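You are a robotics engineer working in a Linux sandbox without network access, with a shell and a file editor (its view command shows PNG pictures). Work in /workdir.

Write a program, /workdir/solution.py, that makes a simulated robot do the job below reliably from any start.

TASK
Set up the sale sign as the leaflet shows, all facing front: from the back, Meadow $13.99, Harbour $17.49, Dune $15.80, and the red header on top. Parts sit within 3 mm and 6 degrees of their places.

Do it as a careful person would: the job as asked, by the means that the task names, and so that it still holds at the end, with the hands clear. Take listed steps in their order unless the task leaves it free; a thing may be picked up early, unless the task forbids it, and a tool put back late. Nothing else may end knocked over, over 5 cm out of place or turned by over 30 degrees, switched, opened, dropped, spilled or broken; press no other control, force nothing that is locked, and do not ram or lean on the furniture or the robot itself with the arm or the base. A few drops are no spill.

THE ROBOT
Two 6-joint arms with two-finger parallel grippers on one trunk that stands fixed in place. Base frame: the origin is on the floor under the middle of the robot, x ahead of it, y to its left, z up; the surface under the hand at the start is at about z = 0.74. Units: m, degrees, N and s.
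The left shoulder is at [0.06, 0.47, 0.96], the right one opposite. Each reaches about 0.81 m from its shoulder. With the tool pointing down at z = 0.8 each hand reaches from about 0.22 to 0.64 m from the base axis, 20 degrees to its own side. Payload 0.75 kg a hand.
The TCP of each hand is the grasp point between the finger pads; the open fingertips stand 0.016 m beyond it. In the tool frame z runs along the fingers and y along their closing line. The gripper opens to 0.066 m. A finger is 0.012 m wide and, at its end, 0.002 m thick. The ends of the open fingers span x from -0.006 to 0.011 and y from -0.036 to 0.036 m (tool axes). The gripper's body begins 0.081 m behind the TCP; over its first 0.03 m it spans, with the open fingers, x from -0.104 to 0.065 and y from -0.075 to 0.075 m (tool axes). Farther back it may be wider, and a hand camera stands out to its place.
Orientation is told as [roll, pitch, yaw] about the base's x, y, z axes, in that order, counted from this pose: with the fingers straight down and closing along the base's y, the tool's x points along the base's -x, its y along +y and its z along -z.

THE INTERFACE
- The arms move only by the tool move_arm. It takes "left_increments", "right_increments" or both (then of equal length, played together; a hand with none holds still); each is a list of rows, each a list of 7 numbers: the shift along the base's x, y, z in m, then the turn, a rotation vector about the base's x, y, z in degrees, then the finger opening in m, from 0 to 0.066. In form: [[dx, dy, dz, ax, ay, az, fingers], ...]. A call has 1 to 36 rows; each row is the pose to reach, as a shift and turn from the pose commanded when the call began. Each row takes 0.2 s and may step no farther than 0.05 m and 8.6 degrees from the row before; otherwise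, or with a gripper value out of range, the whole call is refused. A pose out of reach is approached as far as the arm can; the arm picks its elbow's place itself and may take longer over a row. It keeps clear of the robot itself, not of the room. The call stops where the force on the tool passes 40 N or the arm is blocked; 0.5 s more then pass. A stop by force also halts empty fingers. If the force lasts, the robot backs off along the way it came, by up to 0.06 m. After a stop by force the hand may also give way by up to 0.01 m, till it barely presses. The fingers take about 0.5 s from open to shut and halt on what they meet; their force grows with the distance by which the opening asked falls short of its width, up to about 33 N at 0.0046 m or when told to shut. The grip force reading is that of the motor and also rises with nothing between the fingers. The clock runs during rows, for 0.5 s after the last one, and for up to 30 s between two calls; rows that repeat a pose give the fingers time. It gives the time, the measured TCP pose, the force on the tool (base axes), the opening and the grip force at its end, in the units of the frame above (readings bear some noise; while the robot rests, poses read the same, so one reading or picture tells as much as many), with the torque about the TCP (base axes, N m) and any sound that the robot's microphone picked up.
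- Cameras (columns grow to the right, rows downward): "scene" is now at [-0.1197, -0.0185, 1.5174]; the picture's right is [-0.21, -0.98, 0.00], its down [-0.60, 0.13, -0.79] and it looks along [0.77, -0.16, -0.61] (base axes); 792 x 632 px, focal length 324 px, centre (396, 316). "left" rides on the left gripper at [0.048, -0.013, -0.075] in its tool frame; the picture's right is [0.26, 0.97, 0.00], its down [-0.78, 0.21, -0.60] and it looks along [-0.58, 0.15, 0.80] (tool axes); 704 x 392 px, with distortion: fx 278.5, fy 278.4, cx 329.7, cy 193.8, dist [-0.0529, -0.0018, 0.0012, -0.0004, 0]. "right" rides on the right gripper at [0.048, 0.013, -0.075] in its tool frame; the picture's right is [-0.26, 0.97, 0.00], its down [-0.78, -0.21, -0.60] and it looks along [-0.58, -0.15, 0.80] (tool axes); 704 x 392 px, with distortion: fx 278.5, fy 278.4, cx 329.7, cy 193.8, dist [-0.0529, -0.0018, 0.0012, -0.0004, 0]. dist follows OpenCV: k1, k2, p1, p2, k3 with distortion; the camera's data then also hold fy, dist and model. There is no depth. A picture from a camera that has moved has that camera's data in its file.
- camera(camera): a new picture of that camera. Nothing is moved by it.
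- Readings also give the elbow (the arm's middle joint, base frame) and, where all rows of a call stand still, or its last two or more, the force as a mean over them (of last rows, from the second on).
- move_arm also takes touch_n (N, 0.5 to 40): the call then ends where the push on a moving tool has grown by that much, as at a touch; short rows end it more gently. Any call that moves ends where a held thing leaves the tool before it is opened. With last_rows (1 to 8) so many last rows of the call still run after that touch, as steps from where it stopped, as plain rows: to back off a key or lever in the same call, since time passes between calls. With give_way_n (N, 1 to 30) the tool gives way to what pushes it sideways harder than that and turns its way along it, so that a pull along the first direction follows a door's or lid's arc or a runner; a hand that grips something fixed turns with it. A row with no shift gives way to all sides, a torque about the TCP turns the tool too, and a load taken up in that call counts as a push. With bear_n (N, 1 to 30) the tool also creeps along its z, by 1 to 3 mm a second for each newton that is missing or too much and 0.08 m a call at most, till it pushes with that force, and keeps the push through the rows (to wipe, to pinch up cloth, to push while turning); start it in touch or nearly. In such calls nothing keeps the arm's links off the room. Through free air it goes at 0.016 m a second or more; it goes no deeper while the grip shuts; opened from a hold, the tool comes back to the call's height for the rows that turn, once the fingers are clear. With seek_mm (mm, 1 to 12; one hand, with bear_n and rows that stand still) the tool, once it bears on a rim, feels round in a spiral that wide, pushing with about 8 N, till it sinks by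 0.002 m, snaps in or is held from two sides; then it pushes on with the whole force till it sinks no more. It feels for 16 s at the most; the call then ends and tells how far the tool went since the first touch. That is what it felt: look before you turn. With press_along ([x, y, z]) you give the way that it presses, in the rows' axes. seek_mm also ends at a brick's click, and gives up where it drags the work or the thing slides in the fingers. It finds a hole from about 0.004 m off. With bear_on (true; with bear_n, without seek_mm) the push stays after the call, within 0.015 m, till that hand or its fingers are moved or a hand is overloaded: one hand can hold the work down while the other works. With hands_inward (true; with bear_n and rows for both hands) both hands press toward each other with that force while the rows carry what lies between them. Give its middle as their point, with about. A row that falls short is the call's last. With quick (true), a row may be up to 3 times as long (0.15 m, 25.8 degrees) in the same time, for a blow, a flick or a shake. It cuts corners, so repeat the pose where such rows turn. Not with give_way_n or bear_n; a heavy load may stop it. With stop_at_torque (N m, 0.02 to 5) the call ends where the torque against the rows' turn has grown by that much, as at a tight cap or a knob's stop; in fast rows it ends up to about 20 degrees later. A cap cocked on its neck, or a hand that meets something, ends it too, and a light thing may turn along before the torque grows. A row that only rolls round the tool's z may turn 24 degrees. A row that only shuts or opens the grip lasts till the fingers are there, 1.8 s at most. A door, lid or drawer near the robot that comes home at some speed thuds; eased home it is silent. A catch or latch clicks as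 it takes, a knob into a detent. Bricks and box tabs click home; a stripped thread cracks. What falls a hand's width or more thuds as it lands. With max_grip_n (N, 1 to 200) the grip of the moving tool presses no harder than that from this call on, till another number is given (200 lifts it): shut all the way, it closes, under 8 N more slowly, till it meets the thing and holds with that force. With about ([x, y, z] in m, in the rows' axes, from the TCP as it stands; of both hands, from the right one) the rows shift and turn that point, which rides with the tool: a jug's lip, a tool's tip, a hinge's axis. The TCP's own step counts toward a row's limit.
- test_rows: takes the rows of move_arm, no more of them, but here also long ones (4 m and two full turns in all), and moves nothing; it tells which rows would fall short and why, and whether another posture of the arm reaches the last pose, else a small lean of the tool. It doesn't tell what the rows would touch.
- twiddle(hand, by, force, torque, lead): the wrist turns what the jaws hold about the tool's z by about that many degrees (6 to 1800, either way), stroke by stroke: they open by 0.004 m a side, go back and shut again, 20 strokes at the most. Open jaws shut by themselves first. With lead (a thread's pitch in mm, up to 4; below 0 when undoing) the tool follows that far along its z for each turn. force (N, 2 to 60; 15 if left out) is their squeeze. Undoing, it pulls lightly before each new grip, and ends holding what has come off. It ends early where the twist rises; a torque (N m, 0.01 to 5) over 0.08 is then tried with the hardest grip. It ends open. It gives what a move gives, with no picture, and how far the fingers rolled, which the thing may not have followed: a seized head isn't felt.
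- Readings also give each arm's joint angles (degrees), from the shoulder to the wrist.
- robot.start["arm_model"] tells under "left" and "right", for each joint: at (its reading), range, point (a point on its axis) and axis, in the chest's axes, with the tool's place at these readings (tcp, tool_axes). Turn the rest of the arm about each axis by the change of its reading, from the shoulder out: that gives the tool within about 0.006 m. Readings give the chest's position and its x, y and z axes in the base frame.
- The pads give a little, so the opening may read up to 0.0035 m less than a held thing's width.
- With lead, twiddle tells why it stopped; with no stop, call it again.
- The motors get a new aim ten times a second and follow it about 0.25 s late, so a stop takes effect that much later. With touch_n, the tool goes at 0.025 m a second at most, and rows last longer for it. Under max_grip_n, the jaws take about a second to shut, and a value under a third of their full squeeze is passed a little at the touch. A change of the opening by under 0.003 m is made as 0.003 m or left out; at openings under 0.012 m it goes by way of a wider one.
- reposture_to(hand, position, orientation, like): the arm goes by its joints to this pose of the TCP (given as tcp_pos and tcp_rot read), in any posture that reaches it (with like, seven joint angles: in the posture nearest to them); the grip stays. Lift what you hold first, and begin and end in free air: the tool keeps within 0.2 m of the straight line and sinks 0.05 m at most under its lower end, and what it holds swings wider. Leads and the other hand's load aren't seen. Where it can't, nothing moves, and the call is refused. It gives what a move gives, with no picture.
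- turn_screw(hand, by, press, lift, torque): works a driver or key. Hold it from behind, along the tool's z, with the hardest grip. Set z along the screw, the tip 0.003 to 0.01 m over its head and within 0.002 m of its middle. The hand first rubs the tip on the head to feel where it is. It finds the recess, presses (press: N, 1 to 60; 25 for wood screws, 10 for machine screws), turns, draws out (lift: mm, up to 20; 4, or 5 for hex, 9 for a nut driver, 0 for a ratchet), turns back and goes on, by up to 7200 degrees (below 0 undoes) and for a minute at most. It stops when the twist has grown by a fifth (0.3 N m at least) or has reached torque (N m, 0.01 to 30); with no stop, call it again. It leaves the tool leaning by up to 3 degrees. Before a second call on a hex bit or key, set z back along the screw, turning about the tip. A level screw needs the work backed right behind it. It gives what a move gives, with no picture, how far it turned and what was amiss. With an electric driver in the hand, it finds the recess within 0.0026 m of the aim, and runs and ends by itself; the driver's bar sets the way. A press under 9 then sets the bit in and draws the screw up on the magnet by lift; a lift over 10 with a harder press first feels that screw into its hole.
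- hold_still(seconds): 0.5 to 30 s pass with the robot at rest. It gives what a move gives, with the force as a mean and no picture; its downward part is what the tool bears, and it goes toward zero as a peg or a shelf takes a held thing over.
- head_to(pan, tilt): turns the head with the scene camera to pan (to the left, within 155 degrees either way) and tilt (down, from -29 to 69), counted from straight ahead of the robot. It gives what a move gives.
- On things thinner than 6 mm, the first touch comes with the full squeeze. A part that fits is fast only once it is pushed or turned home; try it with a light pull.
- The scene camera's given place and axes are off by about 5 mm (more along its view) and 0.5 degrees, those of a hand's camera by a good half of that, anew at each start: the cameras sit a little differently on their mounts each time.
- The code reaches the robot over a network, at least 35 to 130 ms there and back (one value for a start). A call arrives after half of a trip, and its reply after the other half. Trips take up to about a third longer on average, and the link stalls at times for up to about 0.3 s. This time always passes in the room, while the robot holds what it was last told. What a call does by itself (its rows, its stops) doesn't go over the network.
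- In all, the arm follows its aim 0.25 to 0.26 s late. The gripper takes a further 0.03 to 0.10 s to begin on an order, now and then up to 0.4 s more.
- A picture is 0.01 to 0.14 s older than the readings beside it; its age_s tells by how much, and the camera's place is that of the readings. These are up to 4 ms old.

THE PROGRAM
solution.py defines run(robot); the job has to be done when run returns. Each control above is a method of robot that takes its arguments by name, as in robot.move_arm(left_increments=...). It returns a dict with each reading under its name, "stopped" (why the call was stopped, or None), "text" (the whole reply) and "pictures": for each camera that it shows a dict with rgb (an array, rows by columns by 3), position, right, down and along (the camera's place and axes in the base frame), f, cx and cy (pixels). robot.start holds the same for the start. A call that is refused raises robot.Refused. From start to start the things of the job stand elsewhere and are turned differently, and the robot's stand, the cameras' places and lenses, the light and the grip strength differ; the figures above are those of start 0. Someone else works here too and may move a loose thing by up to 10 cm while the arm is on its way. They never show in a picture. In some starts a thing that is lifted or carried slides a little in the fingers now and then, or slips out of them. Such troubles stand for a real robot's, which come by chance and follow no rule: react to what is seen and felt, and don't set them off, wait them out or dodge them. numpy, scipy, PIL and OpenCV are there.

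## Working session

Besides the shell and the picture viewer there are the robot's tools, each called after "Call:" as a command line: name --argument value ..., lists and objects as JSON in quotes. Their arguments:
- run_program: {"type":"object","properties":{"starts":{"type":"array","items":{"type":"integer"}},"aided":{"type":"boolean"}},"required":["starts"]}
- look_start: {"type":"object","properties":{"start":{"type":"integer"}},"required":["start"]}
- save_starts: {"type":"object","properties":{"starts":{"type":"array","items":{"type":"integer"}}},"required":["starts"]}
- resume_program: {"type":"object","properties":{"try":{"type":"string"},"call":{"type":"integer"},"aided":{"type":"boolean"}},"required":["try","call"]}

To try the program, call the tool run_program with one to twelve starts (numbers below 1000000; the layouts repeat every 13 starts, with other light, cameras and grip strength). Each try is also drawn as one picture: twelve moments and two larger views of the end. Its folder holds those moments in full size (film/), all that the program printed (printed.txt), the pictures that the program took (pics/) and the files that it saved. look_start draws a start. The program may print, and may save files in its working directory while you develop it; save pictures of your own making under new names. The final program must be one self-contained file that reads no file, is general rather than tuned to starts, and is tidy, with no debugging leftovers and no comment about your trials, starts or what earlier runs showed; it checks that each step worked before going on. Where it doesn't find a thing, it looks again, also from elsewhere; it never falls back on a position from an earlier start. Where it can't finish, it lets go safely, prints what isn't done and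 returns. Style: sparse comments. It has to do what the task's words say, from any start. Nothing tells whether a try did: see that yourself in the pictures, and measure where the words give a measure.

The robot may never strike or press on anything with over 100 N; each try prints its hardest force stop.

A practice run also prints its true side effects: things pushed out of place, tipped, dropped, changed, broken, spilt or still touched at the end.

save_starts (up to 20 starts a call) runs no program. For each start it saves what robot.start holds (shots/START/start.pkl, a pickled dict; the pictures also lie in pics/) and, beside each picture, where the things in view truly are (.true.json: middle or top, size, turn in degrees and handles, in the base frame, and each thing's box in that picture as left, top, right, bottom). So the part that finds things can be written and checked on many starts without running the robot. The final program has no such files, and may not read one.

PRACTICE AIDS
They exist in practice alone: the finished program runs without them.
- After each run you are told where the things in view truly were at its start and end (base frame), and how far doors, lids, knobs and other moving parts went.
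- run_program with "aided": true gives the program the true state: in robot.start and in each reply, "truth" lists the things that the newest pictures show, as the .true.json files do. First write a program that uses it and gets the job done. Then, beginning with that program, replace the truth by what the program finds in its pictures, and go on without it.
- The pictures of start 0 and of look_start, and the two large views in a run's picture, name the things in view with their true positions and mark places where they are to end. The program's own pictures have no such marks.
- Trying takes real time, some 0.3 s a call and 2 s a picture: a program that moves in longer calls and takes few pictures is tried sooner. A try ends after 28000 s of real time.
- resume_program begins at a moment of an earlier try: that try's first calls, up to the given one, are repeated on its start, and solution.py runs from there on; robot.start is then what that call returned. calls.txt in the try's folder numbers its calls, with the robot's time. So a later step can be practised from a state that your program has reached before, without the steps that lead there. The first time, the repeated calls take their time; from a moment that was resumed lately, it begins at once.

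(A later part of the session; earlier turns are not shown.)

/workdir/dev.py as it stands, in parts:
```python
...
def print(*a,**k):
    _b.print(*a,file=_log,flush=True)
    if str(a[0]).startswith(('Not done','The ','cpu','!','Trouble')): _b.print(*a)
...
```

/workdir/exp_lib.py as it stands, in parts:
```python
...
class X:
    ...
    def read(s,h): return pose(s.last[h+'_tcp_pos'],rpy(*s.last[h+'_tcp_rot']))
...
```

Call:
run_program --starts '[88,89,90,91,92,93,94,95,96,97,98,99]'

```text
start 88: the program ran to its end; ended at 936 s after 536 calls; force stops 0; side effects: none; picture: runs/041_start88/film.png
truly, at the start (base frame, m): dune style block middle [0.444, -0.331, 0.754], turned -64.0 degrees; harbour style block middle [0.53, -0.403, 0.754], turned -85.0 degrees; meadow style block middle [0.641, -0.31, 0.754], turned -115.0 degrees; number one cube middle [0.428, 0.061, 0.754], turned -103.0 degrees; number five cube middle [0.532, 0.154, 0.754], turned -56.0 degrees; number eight cube middle [0.603, 0.071, 0.754], turned -108.0 degrees; number zero cube middle [0.558, -0.305, 0.754], turned -73.0 degrees; number one cube middle [0.48, -0.443, 0.754], turned -101.0 degrees; number seven cube middle [0.427, -0.034, 0.754], turned -119.0 degrees; number four cube middle [0.656, 0.178, 0.754], turned -77.0 degrees; number nine cube middle [0.505, 0.072, 0.754], turned -74.0 degrees; number one cube middle [0.383, 0.199, 0.754], turned -126.0 degrees; number three cube middle [0.644, 0.247, 0.754], turned -53.0 degrees; number nine cube middle [0.408, 0.121, 0.754], turned -107.0 degrees; number nine cube middle [0.454, 0.231, 0.754], turned -93.0 degrees; sale header middle [0.76, -0.383, 0.781], turned -117.0 degrees
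truly, at the end (base frame, m): dune style block middle [0.504, -0.026, 0.767], turned -90.0 degrees; harbour style block middle [0.57, -0.026, 0.779], turned -90.0 degrees; meadow style block middle [0.636, -0.026, 0.791], turned -89.0 degrees; number one cube middle [0.57, -0.098, 0.779], turned -90.0 degrees; number five cube middle [0.505, -0.129, 0.767], turned -90.0 degrees; number eight cube middle [0.504, -0.172, 0.767], turned -90.0 degrees; number zero cube middle [0.504, -0.204, 0.767], turned -90.0 degrees; number one cube middle [0.637, -0.097, 0.791], turned -90.0 degrees; number seven cube middle [0.57, -0.13, 0.779], turned -90.0 degrees; number four cube middle [0.57, -0.172, 0.779], turned -90.0 degrees; number nine cube middle [0.57, -0.204, 0.779], turned -90.0 degrees; number one cube middle [0.505, -0.098, 0.767], turned -90.0 degrees; number three cube middle [0.636, -0.13, 0.791], turned -90.0 degrees; number nine cube middle [0.637, -0.171, 0.791], turned -90.0 degrees; number nine cube middle [0.636, -0.204, 0.791], turned -90.0 degrees; sale header middle [0.683, -0.11, 0.819], turned -90.0 degrees
Trouble: the 9 is not where it was, or can't be reached.
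The sign is set up.

start 89: the program ran to its end; ended at 935 s after 565 calls; force stops 0; side effects: none; picture: runs/041_start89/film.png
truly, at the start (base frame, m): dune style block middle [0.371, -0.199, 0.754], turned -124.0 degrees; harbour style block middle [0.472, -0.324, 0.754], turned -57.0 degrees; meadow style block middle [0.633, -0.293, 0.754], turned -62.0 degrees; number one cube middle [0.41, 0.09, 0.754], turned -89.0 degrees; number five cube middle [0.657, 0.095, 0.754], turned -87.0 degrees; number eight cube middle [0.597, 0.069, 0.754], turned -101.0 degrees; number zero cube middle [0.545, -0.315, 0.754], turned -67.0 degrees; number one cube middle [0.402, -0.393, 0.754], turned -126.0 degrees; number seven cube middle [0.541, 0.129, 0.754], turned -86.0 degrees; number four cube middle [0.633, 0.154, 0.754], turned -98.0 degrees; number nine cube middle [0.481, 0.056, 0.754], turned -116.0 degrees; number one cube middle [0.535, 0.314, 0.754], turned -110.0 degrees; number three cube middle [0.595, 0.283, 0.754], turned -84.0 degrees; number nine cube middle [0.424, 0.22, 0.754], turned -71.0 degrees; number nine cube middle [0.478, 0.246, 0.754], turned -83.0 degrees; sale header middle [0.77, -0.363, 0.781], turned -71.0 degrees
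truly, at the end (base frame, m): dune style block middle [0.504, -0.027, 0.767], turned -90.0 degrees; harbour style block middle [0.57, -0.026, 0.779], turned -90.0 degrees; meadow style block middle [0.636, -0.026, 0.791], turned -90.0 degrees; number one cube middle [0.569, -0.099, 0.779], turned -90.0 degrees; number five cube middle [0.504, -0.13, 0.767], turned -90.0 degrees; number eight cube middle [0.503, -0.172, 0.767], turned -90.0 degrees; number zero cube middle [0.503, -0.204, 0.767], turned -90.0 degrees; number one cube middle [0.636, -0.098, 0.791], turned -90.0 degrees; number seven cube middle [0.569, -0.131, 0.779], turned -90.0 degrees; number four cube middle [0.569, -0.173, 0.779], turned -90.0 degrees; number nine cube middle [0.635, -0.204, 0.791], turned -90.0 degrees; number one cube middle [0.504, -0.098, 0.767], turned -90.0 degrees; number three cube middle [0.636, -0.131, 0.791], turned -90.0 degrees; number nine cube middle [0.636, -0.172, 0.791], turned -90.0 degrees; number nine cube middle [0.569, -0.205, 0.779], turned -90.0 degrees; sale header middle [0.682, -0.111, 0.819], turned -90.0 degrees
Trouble: the 5 looks different from near by.
The sign is set up.

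start 90: the program ran to its end; ended at 1041 s after 615 calls; force stops 0; side effects: none; picture: runs/041_start90/film.png
truly, at the start (base frame, m): dune style block middle [0.394, -0.198, 0.754], turned -84.0 degrees; harbour style block middle [0.589, -0.406, 0.754], turned -101.0 degrees; meadow style block middle [0.642, -0.3, 0.754], turned -80.0 degrees; number one cube middle [0.558, 0.149, 0.754], turned -93.0 degrees; number five cube middle [0.598, 0.214, 0.754], turned -83.0 degrees; number eight cube middle [0.676, 0.103, 0.754], turned -70.0 degrees; number zero cube middle [0.411, -0.292, 0.754], turned -80.0 degrees; number one cube middle [0.478, -0.395, 0.754], turned -87.0 degrees; number seven cube middle [0.57, 0.054, 0.754], turned -83.0 degrees; number four cube middle [0.618, 0.065, 0.754], turned -78.0 degrees; number nine cube middle [0.494, 0.078, 0.754], turned -107.0 degrees; number one cube middle [0.488, 0.285, 0.754], turned -57.0 degrees; number three cube middle [0.599, 0.279, 0.754], turned -109.0 degrees; number nine cube middle [0.438, 0.074, 0.754], turned -90.0 degrees; number nine cube middle [0.473, 0.21, 0.754], turned -80.0 degrees; sale header middle [0.706, -0.353, 0.781], turned -85.0 degrees
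truly, at the end (base frame, m): dune style block middle [0.505, -0.025, 0.767], turned -90.0 degrees; harbour style block middle [0.571, -0.025, 0.779], turned -90.0 degrees; meadow style block middle [0.637, -0.025, 0.791], turned -89.0 degrees; number one cube middle [0.505, -0.097, 0.767], turned -90.0 degrees; number five cube middle [0.506, -0.129, 0.767], turned -90.0 degrees; number eight cube middle [0.505, -0.171, 0.767], turned -90.0 degrees; number zero cube middle [0.505, -0.203, 0.767], turned -90.0 degrees; number one cube middle [0.571, -0.096, 0.779], turned -90.0 degrees; number seven cube middle [0.571, -0.129, 0.779], turned -90.0 degrees; number four cube middle [0.571, -0.171, 0.779], turned -90.0 degrees; number nine cube middle [0.638, -0.203, 0.791], turned -90.0 degrees; number one cube middle [0.638, -0.096, 0.791], turned -90.0 degrees; number three cube middle [0.637, -0.129, 0.791], turned -90.0 degrees; number nine cube middle [0.638, -0.17, 0.791], turned -89.0 degrees; number nine cube middle [0.572, -0.203, 0.779], turned -90.0 degrees; sale header middle [0.684, -0.108, 0.819], turned -90.0 degrees
The sign is set up.

start 91: the program ran to its end; ended at 1020 s after 610 calls; force stops 1, the hardest at 40 N; side effects: none; picture: runs/041_start91/film.png
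truly, at the start (base frame, m): dune style block middle [0.421, -0.331, 0.754], turned -61.0 degrees; harbour style block middle [0.571, -0.4, 0.754], turned -98.0 degrees; meadow style block middle [0.61, -0.319, 0.754], turned -92.0 degrees; number one cube middle [0.551, 0.14, 0.754], turned -109.0 degrees; number five cube middle [0.698, 0.146, 0.754], turned -67.0 degrees; number eight cube middle [0.639, 0.069, 0.754], turned -117.0 degrees; number zero cube middle [0.504, -0.292, 0.754], turned -84.0 degrees; number one cube middle [0.497, -0.465, 0.754], turned -65.0 degrees; number seven cube middle [0.545, 0.08, 0.754], turned -82.0 degrees; number four cube middle [0.638, 0.156, 0.754], turned -106.0 degrees; number nine cube middle [0.387, 0.057, 0.754], turned -120.0 degrees; number one cube middle [0.415, 0.232, 0.754], turned -61.0 degrees; number three cube middle [0.615, 0.297, 0.754], turned -89.0 degrees; number nine cube middle [0.48, 0.074, 0.754], turned -124.0 degrees; number nine cube middle [0.545, 0.296, 0.754], turned -120.0 degrees; sale header middle [0.677, -0.386, 0.781], turned -95.0 degrees
truly, at the end (base frame, m): dune style block middle [0.504, -0.026, 0.767], turned -91.0 degrees; harbour style block middle [0.57, -0.026, 0.779], turned -91.0 degrees; meadow style block middle [0.636, -0.026, 0.791], turned -89.0 degrees; number one cube middle [0.504, -0.098, 0.767], turned -90.0 degrees; number five cube middle [0.504, -0.13, 0.767], turned -90.0 degrees; number eight cube middle [0.504, -0.172, 0.767], turned -90.0 degrees; number zero cube middle [0.504, -0.204, 0.767], turned -91.0 degrees; number one cube middle [0.637, -0.097, 0.791], turned -90.0 degrees; number seven cube middle [0.57, -0.13, 0.779], turned -90.0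 degrees; number four cube middle [0.57, -0.172, 0.779], turned -90.0 degrees; number nine cube middle [0.636, -0.172, 0.791], turned -89.0 degrees; number one cube middle [0.57, -0.097, 0.779], turned -90.0 degrees; number three cube middle [0.636, -0.13, 0.791], turned -89.0 degrees; number nine cube middle [0.637, -0.204, 0.791], turned -90.0 degrees; number nine cube middle [0.57, -0.204, 0.779], turned -90.0 degrees; sale header middle [0.682, -0.111, 0.819], turned -90.0 degrees
Trouble: the 4 is not gripped well, or is stuck.
Trouble: the 4 is not where it was, or can't be reached.
Trouble: stopped in row 3 (right hand): the force on the tool passed its limit at 40 N (the readings are from after the stop); the commanded pose is now the measured one.
The sign is set up.

start 92: the program ran to its end; ended at 1100 s after 626 calls; force stops 0; side effects: none; picture: runs/041_start92/film.png
truly, at the start (base frame, m): dune style block middle [0.434, -0.341, 0.754], turned -97.0 degrees; harbour style block middle [0.578, -0.417, 0.754], turned -101.0 degrees; meadow style block middle [0.597, -0.342, 0.754], turned -91.0 degrees; number one cube middle [0.659, 0.16, 0.754], turned -103.0 degrees; number five cube middle [0.675, 0.097, 0.754], turned -70.0 degrees; number eight cube middle [0.609, 0.051, 0.754], turned -92.0 degrees; number zero cube middle [0.545, -0.273, 0.754], turned -66.0 degrees; number one cube middle [0.353, -0.383, 0.754], turned -104.0 degrees; number seven cube middle [0.415, -0.033, 0.754], turned -97.0 degrees; number four cube middle [0.562, 0.144, 0.754], turned -96.0 degrees; number nine cube middle [0.426, 0.025, 0.754], turned -125.0 degrees; number one cube middle [0.444, 0.268, 0.754], turned -126.0 degrees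; number three cube middle [0.601, 0.254, 0.754], turned -126.0 degrees; number nine cube middle [0.425, 0.177, 0.754], turned -62.0 degrees; number nine cube middle [0.663, 0.308, 0.754], turned -97.0 degrees; sale header middle [0.696, -0.377, 0.781], turned -58.0 degrees
truly, at the end (base frame, m): dune style block middle [0.505, -0.025, 0.767], turned -90.0 degrees; harbour style block middle [0.571, -0.024, 0.779], turned -89.0 degrees; meadow style block middle [0.637, -0.024, 0.791], turned -89.0 degrees; number one cube middle [0.505, -0.097, 0.767], turned -90.0 degrees; number five cube middle [0.506, -0.128, 0.767], turned -90.0 degrees; number eight cube middle [0.506, -0.171, 0.767], turned -90.0 degrees; number zero cube middle [0.507, -0.203, 0.767], turned -90.0 degrees; number one cube middle [0.572, -0.096, 0.779], turned -90.0 degrees; number seven cube middle [0.572, -0.129, 0.779], turned -89.0 degrees; number four cube middle [0.573, -0.17, 0.779], turned -89.0 degrees; number nine cube middle [0.638, -0.202, 0.791], turned -90.0 degrees; number one cube middle [0.638, -0.095, 0.791], turned -90.0 degrees; number three cube middle [0.637, -0.128, 0.791], turned -90.0 degrees; number nine cube middle [0.639, -0.169, 0.791], turned -90.0 degrees; number nine cube middle [0.572, -0.203, 0.779], turned -90.0 degrees; sale header middle [0.684, -0.107, 0.819], turned -90.0 degrees
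The sign is set up.

start 93: the program ran to its end; ended at 810 s after 492 calls; force stops 0; side effects: none; picture: runs/041_start93/film.png
truly, at the start (base frame, m): dune style block middle [0.377, -0.024, 0.754], turned -65.0 degrees; harbour style block middle [0.579, -0.249, 0.754], turned -81.0 degrees; meadow style block middle [0.594, -0.107, 0.754], turned -79.0 degrees; number one cube middle [0.526, 0.357, 0.754], turned -95.0 degrees; number five cube middle [0.659, 0.404, 0.754], turned -86.0 degrees; number eight cube middle [0.613, 0.266, 0.754], turned -75.0 degrees; number zero cube middle [0.519, -0.117, 0.754], turned -61.0 degrees; number one cube middle [0.379, -0.095, 0.754], turned -115.0 degrees; number seven cube middle [0.547, 0.311, 0.754], turned -102.0 degrees; number four cube middle [0.664, 0.306, 0.754], turned -91.0 degrees; number nine cube middle [0.452, 0.256, 0.754], turned -74.0 degrees; number one cube middle [0.559, 0.517, 0.754], turned -100.0 degrees; number three cube middle [0.719, 0.385, 0.754], turned -92.0 degrees; number nine cube middle [0.427, 0.389, 0.754], turned -85.0 degrees; number nine cube middle [0.476, 0.452, 0.754], turned -105.0 degrees; sale header middle [0.667, -0.182, 0.781], turned -97.0 degrees
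truly, at the end (base frame, m): dune style block middle [0.504, 0.173, 0.767], turned -90.0 degrees; harbour style block middle [0.57, 0.173, 0.779], turned -90.0 degrees; meadow style block middle [0.636, 0.174, 0.791], turned -89.0 degrees; number one cube middle [0.57, 0.102, 0.779], turned -90.0 degrees; number five cube middle [0.504, 0.069, 0.767], turned -89.0 degrees; number eight cube middle [0.505, 0.027, 0.767], turned -90.0 degrees; number zero cube middle [0.505, -0.006, 0.767], turned -90.0 degrees; number one cube middle [0.636, 0.102, 0.791], turned -90.0 degrees; number seven cube middle [0.571, 0.068, 0.779], turned -90.0 degrees; number four cube middle [0.571, 0.027, 0.779], turned -90.0 degrees; number nine cube middle [0.638, -0.005, 0.791], turned -89.0 degrees; number one cube middle [0.504, 0.101, 0.767], turned -89.0 degrees; number three cube middle [0.637, 0.069, 0.791], turned -90.0 degrees; number nine cube middle [0.572, -0.005, 0.779], turned -90.0 degrees; number nine cube middle [0.636, 0.028, 0.791], turned -90.0 degrees; sale header middle [0.682, 0.09, 0.819], turned -90.0 degrees
Trouble: stopped in row 6 (left hand): the held thing left the tool; the commanded pose is now the measured one.
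Trouble: the header has left the fingers.
The sign is set up.

start 94: the program ran to its end; ended at 973 s after 542 calls; force stops 0; side effects: none; picture: runs/041_start94/film.png
truly, at the start (base frame, m): dune style block middle [0.483, -0.293, 0.754], turned -125.0 degrees; harbour style block middle [0.542, -0.42, 0.754], turned -72.0 degrees; meadow style block middle [0.608, -0.289, 0.754], turned -92.0 degrees; number one cube middle [0.418, 0.044, 0.754], turned -70.0 degrees; number five cube middle [0.665, 0.224, 0.754], turned -66.0 degrees; number eight cube middle [0.69, 0.093, 0.754], turned -46.0 degrees; number zero cube middle [0.418, -0.288, 0.754], turned -86.0 degrees; number one cube middle [0.394, -0.354, 0.754], turned -71.0 degrees; number seven cube middle [0.604, 0.069, 0.754], turned -103.0 degrees; number four cube middle [0.533, 0.104, 0.754], turned -84.0 degrees; number nine cube middle [0.534, 0.05, 0.754], turned -97.0 degrees; number one cube middle [0.408, 0.255, 0.754], turned -118.0 degrees; number three cube middle [0.599, 0.312, 0.754], turned -107.0 degrees; number nine cube middle [0.417, 0.157, 0.754], turned -83.0 degrees; number nine cube middle [0.593, 0.162, 0.754], turned -100.0 degrees; sale header middle [0.675, -0.393, 0.781], turned -97.0 degrees
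truly, at the end (base frame, m): dune style block middle [0.505, -0.026, 0.767], turned -90.0 degrees; harbour style block middle [0.57, -0.026, 0.779], turned -90.0 degrees; meadow style block middle [0.637, -0.025, 0.791], turned -90.0 degrees; number one cube middle [0.637, -0.097, 0.791], turned -90.0 degrees; number five cube middle [0.505, -0.129, 0.767], turned -90.0 degrees; number eight cube middle [0.505, -0.172, 0.767], turned -90.0 degrees; number zero cube middle [0.505, -0.204, 0.767], turned -90.0 degrees; number one cube middle [0.571, -0.097, 0.779], turned -90.0 degrees; number seven cube middle [0.571, -0.13, 0.779], turned -90.0 degrees; number four cube middle [0.57, -0.172, 0.779], turned -90.0 degrees; number nine cube middle [0.57, -0.204, 0.779], turned -90.0 degrees; number one cube middle [0.504, -0.098, 0.767], turned -90.0 degrees; number three cube middle [0.637, -0.13, 0.791], turned -90.0 degrees; number nine cube middle [0.637, -0.171, 0.791], turned -90.0 degrees; number nine cube middle [0.637, -0.204, 0.791], turned -90.0 degrees; sale header middle [0.683, -0.11, 0.819], turned -90.0 degrees
The sign is set up.

start 95: the program ran to its end; ended at 947 s after 559 calls; force stops 0; side effects: none; picture: runs/041_start95/film.png
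truly, at the start (base frame, m): dune style block middle [0.349, -0.208, 0.754], turned -67.0 degrees; harbour style block middle [0.563, -0.459, 0.754], turned -86.0 degrees; meadow style block middle [0.608, -0.313, 0.754], turned -83.0 degrees; number one cube middle [0.411, 0.021, 0.754], turned -131.0 degrees; number five cube middle [0.659, 0.153, 0.754], turned -98.0 degrees; number eight cube middle [0.662, 0.096, 0.754], turned -70.0 degrees; number zero cube middle [0.533, -0.274, 0.754], turned -82.0 degrees; number one cube middle [0.385, -0.361, 0.754], turned -122.0 degrees; number seven cube middle [0.545, 0.123, 0.754], turned -100.0 degrees; number four cube middle [0.565, 0.054, 0.754], turned -108.0 degrees; number nine cube middle [0.487, 0.086, 0.754], turned -82.0 degrees; number one cube middle [0.37, 0.172, 0.754], turned -110.0 degrees; number three cube middle [0.479, 0.287, 0.754], turned -59.0 degrees; number nine cube middle [0.405, 0.12, 0.754], turned -120.0 degrees; number nine cube middle [0.638, 0.307, 0.754], turned -74.0 degrees; sale header middle [0.676, -0.39, 0.781], turned -101.0 degrees
truly, at the end (base frame, m): dune style block middle [0.504, -0.027, 0.767], turned -90.0 degrees; harbour style block middle [0.57, -0.025, 0.779], turned -90.0 degrees; meadow style block middle [0.636, -0.026, 0.791], turned -90.0 degrees; number one cube middle [0.57, -0.097, 0.779], turned -90.0 degrees; number five cube middle [0.504, -0.13, 0.767], turned -90.0 degrees; number eight cube middle [0.504, -0.172, 0.767], turned -90.0 degrees; number zero cube middle [0.504, -0.204, 0.767], turned -90.0 degrees; number one cube middle [0.637, -0.097, 0.791], turned -90.0 degrees; number seven cube middle [0.57, -0.13, 0.779], turned -90.0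 degrees; number four cube middle [0.571, -0.172, 0.779], turned -90.0 degrees; number nine cube middle [0.637, -0.172, 0.791], turned -89.0 degrees; number one cube middle [0.504, -0.098, 0.767], turned -90.0 degrees; number three cube middle [0.636, -0.13, 0.791], turned -90.0 degrees; number nine cube middle [0.637, -0.204, 0.791], turned -90.0 degrees; number nine cube middle [0.57, -0.204, 0.779], turned -90.0 degrees; sale header middle [0.683, -0.11, 0.819], turned -90.0 degrees
Trouble: the 3 is not where it was, or can't be reached.
The sign is set up.

start 96: the program ran to its end; ended at 995 s after 560 calls; force stops 0; side effects: none; picture: runs/041_start96/film.png
truly, at the start (base frame, m): dune style block middle [0.391, -0.204, 0.754], turned -81.0 degrees; harbour style block middle [0.428, -0.404, 0.754], turned -93.0 degrees; meadow style block middle [0.597, -0.337, 0.754], turned -76.0 degrees; number one cube middle [0.423, 0.093, 0.754], turned -126.0 degrees; number five cube middle [0.729, 0.188, 0.754], turned -56.0 degrees; number eight cube middle [0.632, 0.053, 0.754], turned -70.0 degrees; number zero cube middle [0.444, -0.312, 0.754], turned -120.0 degrees; number one cube middle [0.521, -0.384, 0.754], turned -93.0 degrees; number seven cube middle [0.537, 0.08, 0.754], turned -57.0 degrees; number four cube middle [0.56, 0.139, 0.754], turned -134.0 degrees; number nine cube middle [0.613, 0.139, 0.754], turned -107.0 degrees; number one cube middle [0.424, 0.15, 0.754], turned -65.0 degrees; number three cube middle [0.608, 0.235, 0.754], turned -108.0 degrees; number nine cube middle [0.452, 0.211, 0.754], turned -85.0 degrees; number nine cube middle [0.54, 0.298, 0.754], turned -57.0 degrees; sale header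 middle [0.674, -0.381, 0.781], turned -91.0 degrees
truly, at the end (base frame, m): dune style block middle [0.505, -0.026, 0.767], turned -90.0 degrees; harbour style block middle [0.57, -0.026, 0.779], turned -90.0 degrees; meadow style block middle [0.636, -0.026, 0.791], turned -90.0 degrees; number one cube middle [0.504, -0.098, 0.767], turned -90.0 degrees; number five cube middle [0.504, -0.129, 0.767], turned -90.0 degrees; number eight cube middle [0.504, -0.172, 0.767], turned -90.0 degrees; number zero cube middle [0.504, -0.204, 0.767], turned -90.0 degrees; number one cube middle [0.57, -0.097, 0.779], turned -91.0 degrees; number seven cube middle [0.57, -0.13, 0.779], turned -90.0 degrees; number four cube middle [0.57, -0.172, 0.779], turned -90.0 degrees; number nine cube middle [0.571, -0.204, 0.779], turned -89.0 degrees; number one cube middle [0.637, -0.097, 0.791], turned -90.0 degrees; number three cube middle [0.636, -0.13, 0.791], turned -90.0 degrees; number nine cube middle [0.637, -0.171, 0.791], turned -90.0 degrees; number nine cube middle [0.636, -0.204, 0.791], turned -90.0 degrees; sale header middle [0.683, -0.11, 0.819], turned -90.0 degrees
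The sign is set up.

start 97: the program ran to its end; ended at 878 s after 522 calls; force stops 0; side effects: none; picture: runs/041_start97/film.png
truly, at the start (base frame, m): dune style block middle [0.42, -0.262, 0.754], turned -78.0 degrees; harbour style block middle [0.491, -0.322, 0.754], turned -105.0 degrees; meadow style block middle [0.589, -0.315, 0.754], turned -95.0 degrees; number one cube middle [0.432, 0.082, 0.754], turned -105.0 degrees; number five cube middle [0.699, 0.128, 0.754], turned -66.0 degrees; number eight cube middle [0.652, 0.072, 0.754], turned -95.0 degrees; number zero cube middle [0.545, -0.344, 0.754], turned -96.0 degrees; number one cube middle [0.523, -0.455, 0.754], turned -129.0 degrees; number seven cube middle [0.607, 0.084, 0.754], turned -99.0 degrees; number four cube middle [0.544, 0.118, 0.754], turned -78.0 degrees; number nine cube middle [0.439, 0.007, 0.754], turned -90.0 degrees; number one cube middle [0.399, 0.141, 0.754], turned -51.0 degrees; number three cube middle [0.682, 0.184, 0.754], turned -119.0 degrees; number nine cube middle [0.374, 0.087, 0.754], turned -85.0 degrees; number nine cube middle [0.497, 0.186, 0.754], turned -92.0 degrees; sale header middle [0.676, -0.393, 0.781], turned -89.0 degrees
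truly, at the end (base frame, m): dune style block middle [0.505, -0.026, 0.767], turned -90.0 degrees; harbour style block middle [0.57, -0.026, 0.779], turned -90.0 degrees; meadow style block middle [0.637, -0.026, 0.791], turned -90.0 degrees; number one cube middle [0.504, -0.098, 0.767], turned -90.0 degrees; number five cube middle [0.504, -0.13, 0.767], turned -90.0 degrees; number eight cube middle [0.504, -0.172, 0.767], turned -90.0 degrees; number zero cube middle [0.504, -0.204, 0.767], turned -90.0 degrees; number one cube middle [0.57, -0.098, 0.779], turned -90.0 degrees; number seven cube middle [0.57, -0.13, 0.779], turned -90.0 degrees; number four cube middle [0.571, -0.172, 0.779], turned -90.0 degrees; number nine cube middle [0.637, -0.171, 0.791], turned -90.0 degrees; number one cube middle [0.637, -0.097, 0.791], turned -90.0 degrees; number three cube middle [0.636, -0.13, 0.791], turned -90.0 degrees; number nine cube middle [0.637, -0.203, 0.791], turned -91.0 degrees; number nine cube middle [0.57, -0.204, 0.779], turned -90.0 degrees; sale header middle [0.683, -0.11, 0.819], turned -90.0 degrees
Trouble: the 3 is not where it was, or can't be reached.
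The sign is set up.

start 98: the program ran to its end; ended at 922 s after 541 calls; force stops 0; side effects: none; picture: runs/041_start98/film.png
truly, at the start (base frame, m): dune style block middle [0.443, -0.303, 0.754], turned -92.0 degrees; harbour style block middle [0.529, -0.423, 0.754], turned -98.0 degrees; meadow style block middle [0.602, -0.361, 0.754], turned -77.0 degrees; number one cube middle [0.413, 0.063, 0.754], turned -109.0 degrees; number five cube middle [0.673, 0.238, 0.754], turned -51.0 degrees; number eight cube middle [0.67, 0.094, 0.754], turned -76.0 degrees; number zero cube middle [0.536, -0.324, 0.754], turned -105.0 degrees; number one cube middle [0.428, -0.409, 0.754], turned -103.0 degrees; number seven cube middle [0.543, 0.059, 0.754], turned -103.0 degrees; number four cube middle [0.654, 0.172, 0.754], turned -96.0 degrees; number nine cube middle [0.562, 0.146, 0.754], turned -118.0 degrees; number one cube middle [0.565, 0.312, 0.754], turned -80.0 degrees; number three cube middle [0.617, 0.308, 0.754], turned -80.0 degrees; number nine cube middle [0.459, 0.219, 0.754], turned -83.0 degrees; number nine cube middle [0.594, 0.214, 0.754], turned -87.0 degrees; sale header middle [0.701, -0.373, 0.781], turned -83.0 degrees
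truly, at the end (base frame, m): dune style block middle [0.504, -0.026, 0.767], turned -90.0 degrees; harbour style block middle [0.57, -0.026, 0.779], turned -90.0 degrees; meadow style block middle [0.637, -0.026, 0.791], turned -90.0 degrees; number one cube middle [0.57, -0.097, 0.779], turned -90.0 degrees; number five cube middle [0.505, -0.129, 0.767], turned -91.0 degrees; number eight cube middle [0.504, -0.172, 0.767], turned -90.0 degrees; number zero cube middle [0.505, -0.204, 0.767], turned -90.0 degrees; number one cube middle [0.637, -0.097, 0.791], turned -90.0 degrees; number seven cube middle [0.57, -0.13, 0.779], turned -90.0 degrees; number four cube middle [0.57, -0.172, 0.779], turned -90.0 degrees; number nine cube middle [0.571, -0.204, 0.779], turned -90.0 degrees; number one cube middle [0.505, -0.098, 0.767], turned -90.0 degrees; number three cube middle [0.636, -0.13, 0.791], turned -90.0 degrees; number nine cube middle [0.637, -0.171, 0.791], turned -90.0 degrees; number nine cube middle [0.636, -0.204, 0.791], turned -90.0 degrees; sale header middle [0.683, -0.11, 0.819], turned -90.0 degrees
The sign is set up.

start 99: the program ran to its end; ended at 1067 s after 619 calls; force stops 0; side effects: none; picture: runs/041_start99/film.png
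truly, at the start (base frame, m): dune style block middle [0.419, -0.303, 0.754], turned -115.0 degrees; harbour style block middle [0.594, -0.456, 0.754], turned -93.0 degrees; meadow style block middle [0.601, -0.29, 0.754], turned -81.0 degrees; number one cube middle [0.436, 0.013, 0.754], turned -109.0 degrees; number five cube middle [0.684, 0.133, 0.754], turned -120.0 degrees; number eight cube middle [0.633, 0.089, 0.754], turned -64.0 degrees; number zero cube middle [0.511, -0.28, 0.754], turned -66.0 degrees; number one cube middle [0.597, -0.364, 0.754], turned -124.0 degrees; number seven cube middle [0.536, 0.084, 0.754], turned -113.0 degrees; number four cube middle [0.594, 0.151, 0.754], turned -122.0 degrees; number nine cube middle [0.443, 0.067, 0.754], turned -82.0 degrees; number one cube middle [0.347, 0.244, 0.754], turned -117.0 degrees; number three cube middle [0.477, 0.269, 0.754], turned -55.0 degrees; number nine cube middle [0.391, 0.176, 0.754], turned -82.0 degrees; number nine cube middle [0.613, 0.314, 0.754], turned -109.0 degrees; sale header middle [0.663, -0.351, 0.781], turned -87.0 degrees
truly, at the end (base frame, m): dune style block middle [0.505, -0.026, 0.767], turned -90.0 degrees; harbour style block middle [0.571, -0.025, 0.779], turned -89.0 degrees; meadow style block middle [0.637, -0.024, 0.791], turned -89.0 degrees; number one cube middle [0.571, -0.097, 0.779], turned -90.0 degrees; number five cube middle [0.505, -0.129, 0.767], turned -90.0 degrees; number eight cube middle [0.505, -0.172, 0.767], turned -90.0 degrees; number zero cube middle [0.506, -0.204, 0.767], turned -90.0 degrees; number one cube middle [0.638, -0.096, 0.791], turned -90.0 degrees; number seven cube middle [0.572, -0.129, 0.779], turned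 -90.0 degrees; number four cube middle [0.571, -0.171, 0.779], turned -89.0 degrees; number nine cube middle [0.638, -0.17, 0.791], turned -90.0 degrees; number one cube middle [0.505, -0.098, 0.767], turned -90.0 degrees; number three cube middle [0.637, -0.129, 0.791], turned -90.0 degrees; number nine cube middle [0.638, -0.203, 0.791], turned -90.0 degrees; number nine cube middle [0.571, -0.203, 0.779], turned -89.0 degrees; sale header middle [0.683, -0.107, 0.819], turned -90.0 degrees
Trouble: the 3 is not where it was, or can't be reached.
The sign is set up.
```

```bash
cd /workdir && cmp solution.py core_041.py && echo same && wc -l solution.py && python -c "import ast;ast.parse(open('solution.py').read());print('parses')" && grep -nE "open\(|pickle|truth|imwrite|np\.save|np\.load|#" solution.py | head -40; ls runs | tail -14; ls runs/041_start91; echo ---; cat runs/041_start91/printed.txt; echo ---; cat runs/041_start93/printed.txt
```

```text
same
2148 solution.py
parses
16:# ---------------------------------------------------------------- frames
88:# ---------------------------------------------------------------- pictures
90:# One finger in the tool frame, y counted from half the opening: its blade and its root.
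185:# Hue and its half width in degrees, strength, and least brightness against the table.
353:# ---------------------------------------------------------------- the stand
355:# The stand's frame: origin under the middle of its front edge, x to the back, y to the left.
458:# ---------------------------------------------------------------- the arms' geometry
525:# ---------------------------------------------------------------- the parts
527:# Ink of the prints from 0 to 9, row by row, in cells of 1 mm (digits), 2 (blocks), 2.5 (header) and 20 (leaflet).
833:# ---------------------------------------------------------------- an arm
852:# The hand without its fingers, in the tool frame: rail, camera, second camera, wrist.
1000:# ---------------------------------------------------------------- what is where
1401:# ---------------------------------------------------------------- planning
1547:        # These lean half way to a face that is nearer to the top, so that the part can be turned onto it.
1751:# ---------------------------------------------------------------- the job
1753:# Where the pads go in the stand's frame, their tilt in degrees, and how much of the arm's bearing they follow.
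1772:    # -- getting about
1807:    # -- finding things
1891:    # -- handling
2066:    # -- the order of the work
040_start72
040_start74
041_start88
041_start89
041_start90
041_start91
041_start92
041_start93
041_start94
041_start95
041_start96
041_start97
041_start98
041_start99
calls.txt
film
film.png
pics
printed.txt
solution.py
---
Trouble: the 4 is not gripped well, or is stuck.
Trouble: the 4 is not where it was, or can't be reached.
Trouble: stopped in row 3 (right hand): the force on the tool passed its limit at 40 N (the readings are from after the stop); the commanded pose is now the measured one.
The sign is set up.
---
Trouble: stopped in row 6 (left hand): the held thing left the tool; the commanded pose is now the measured one.
Trouble: the header has left the fingers.
The sign is set up.
```

View /workdir/runs/041_start91/film.png

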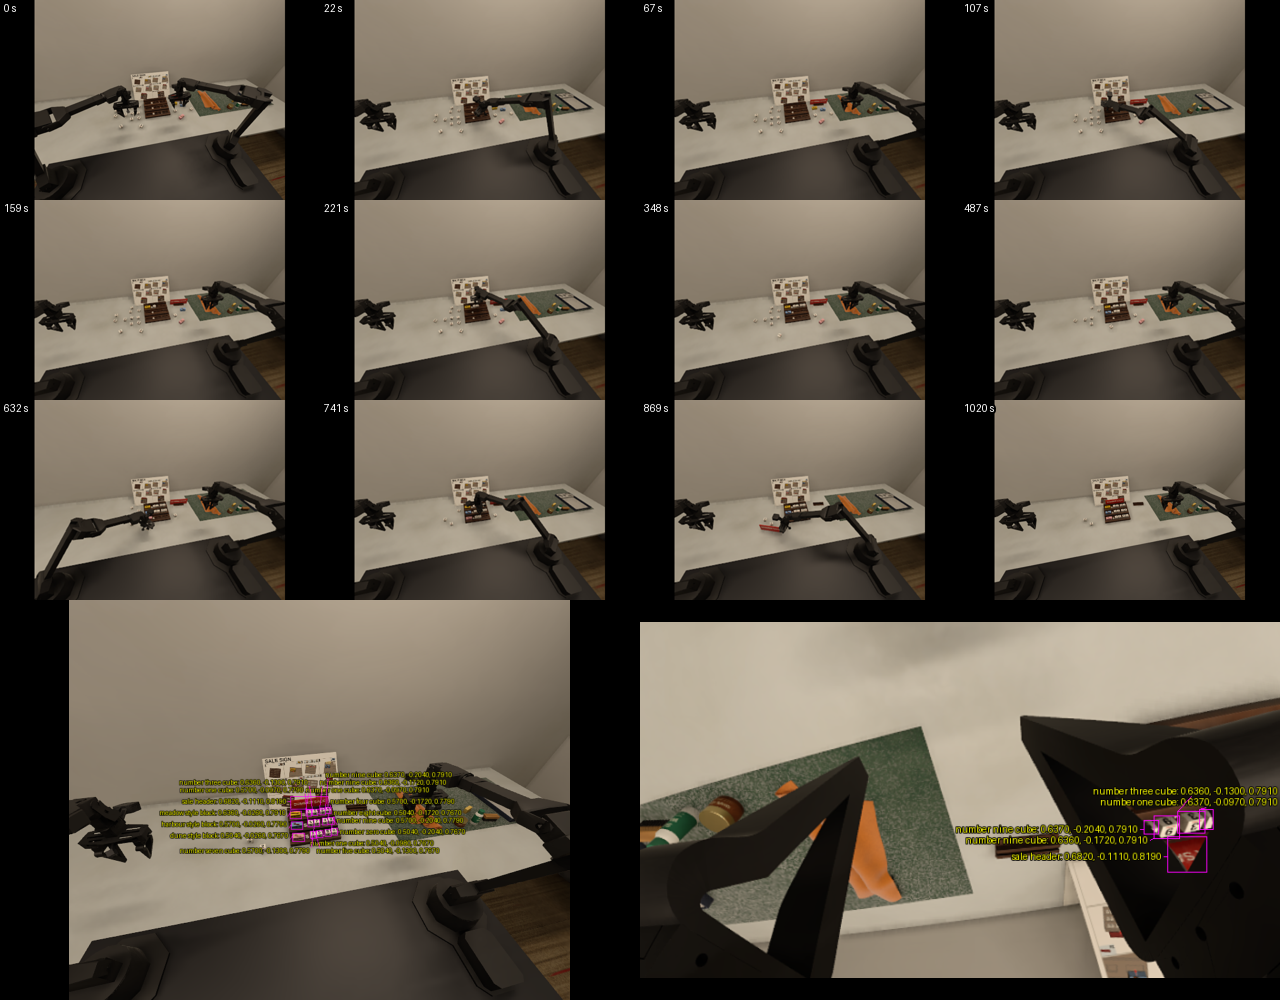

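View /workdir/runs/041_start93/film.png

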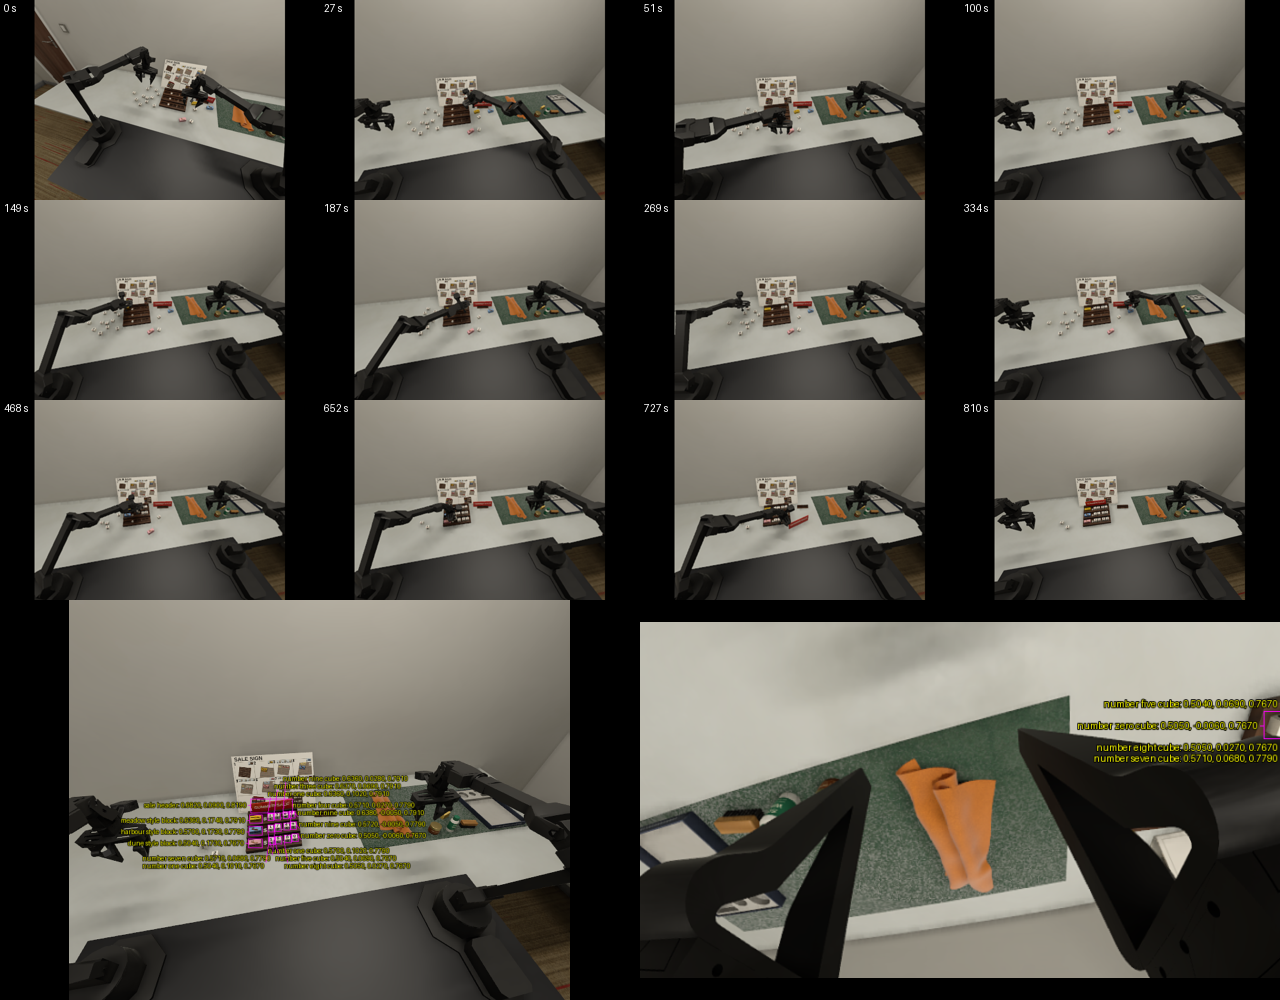

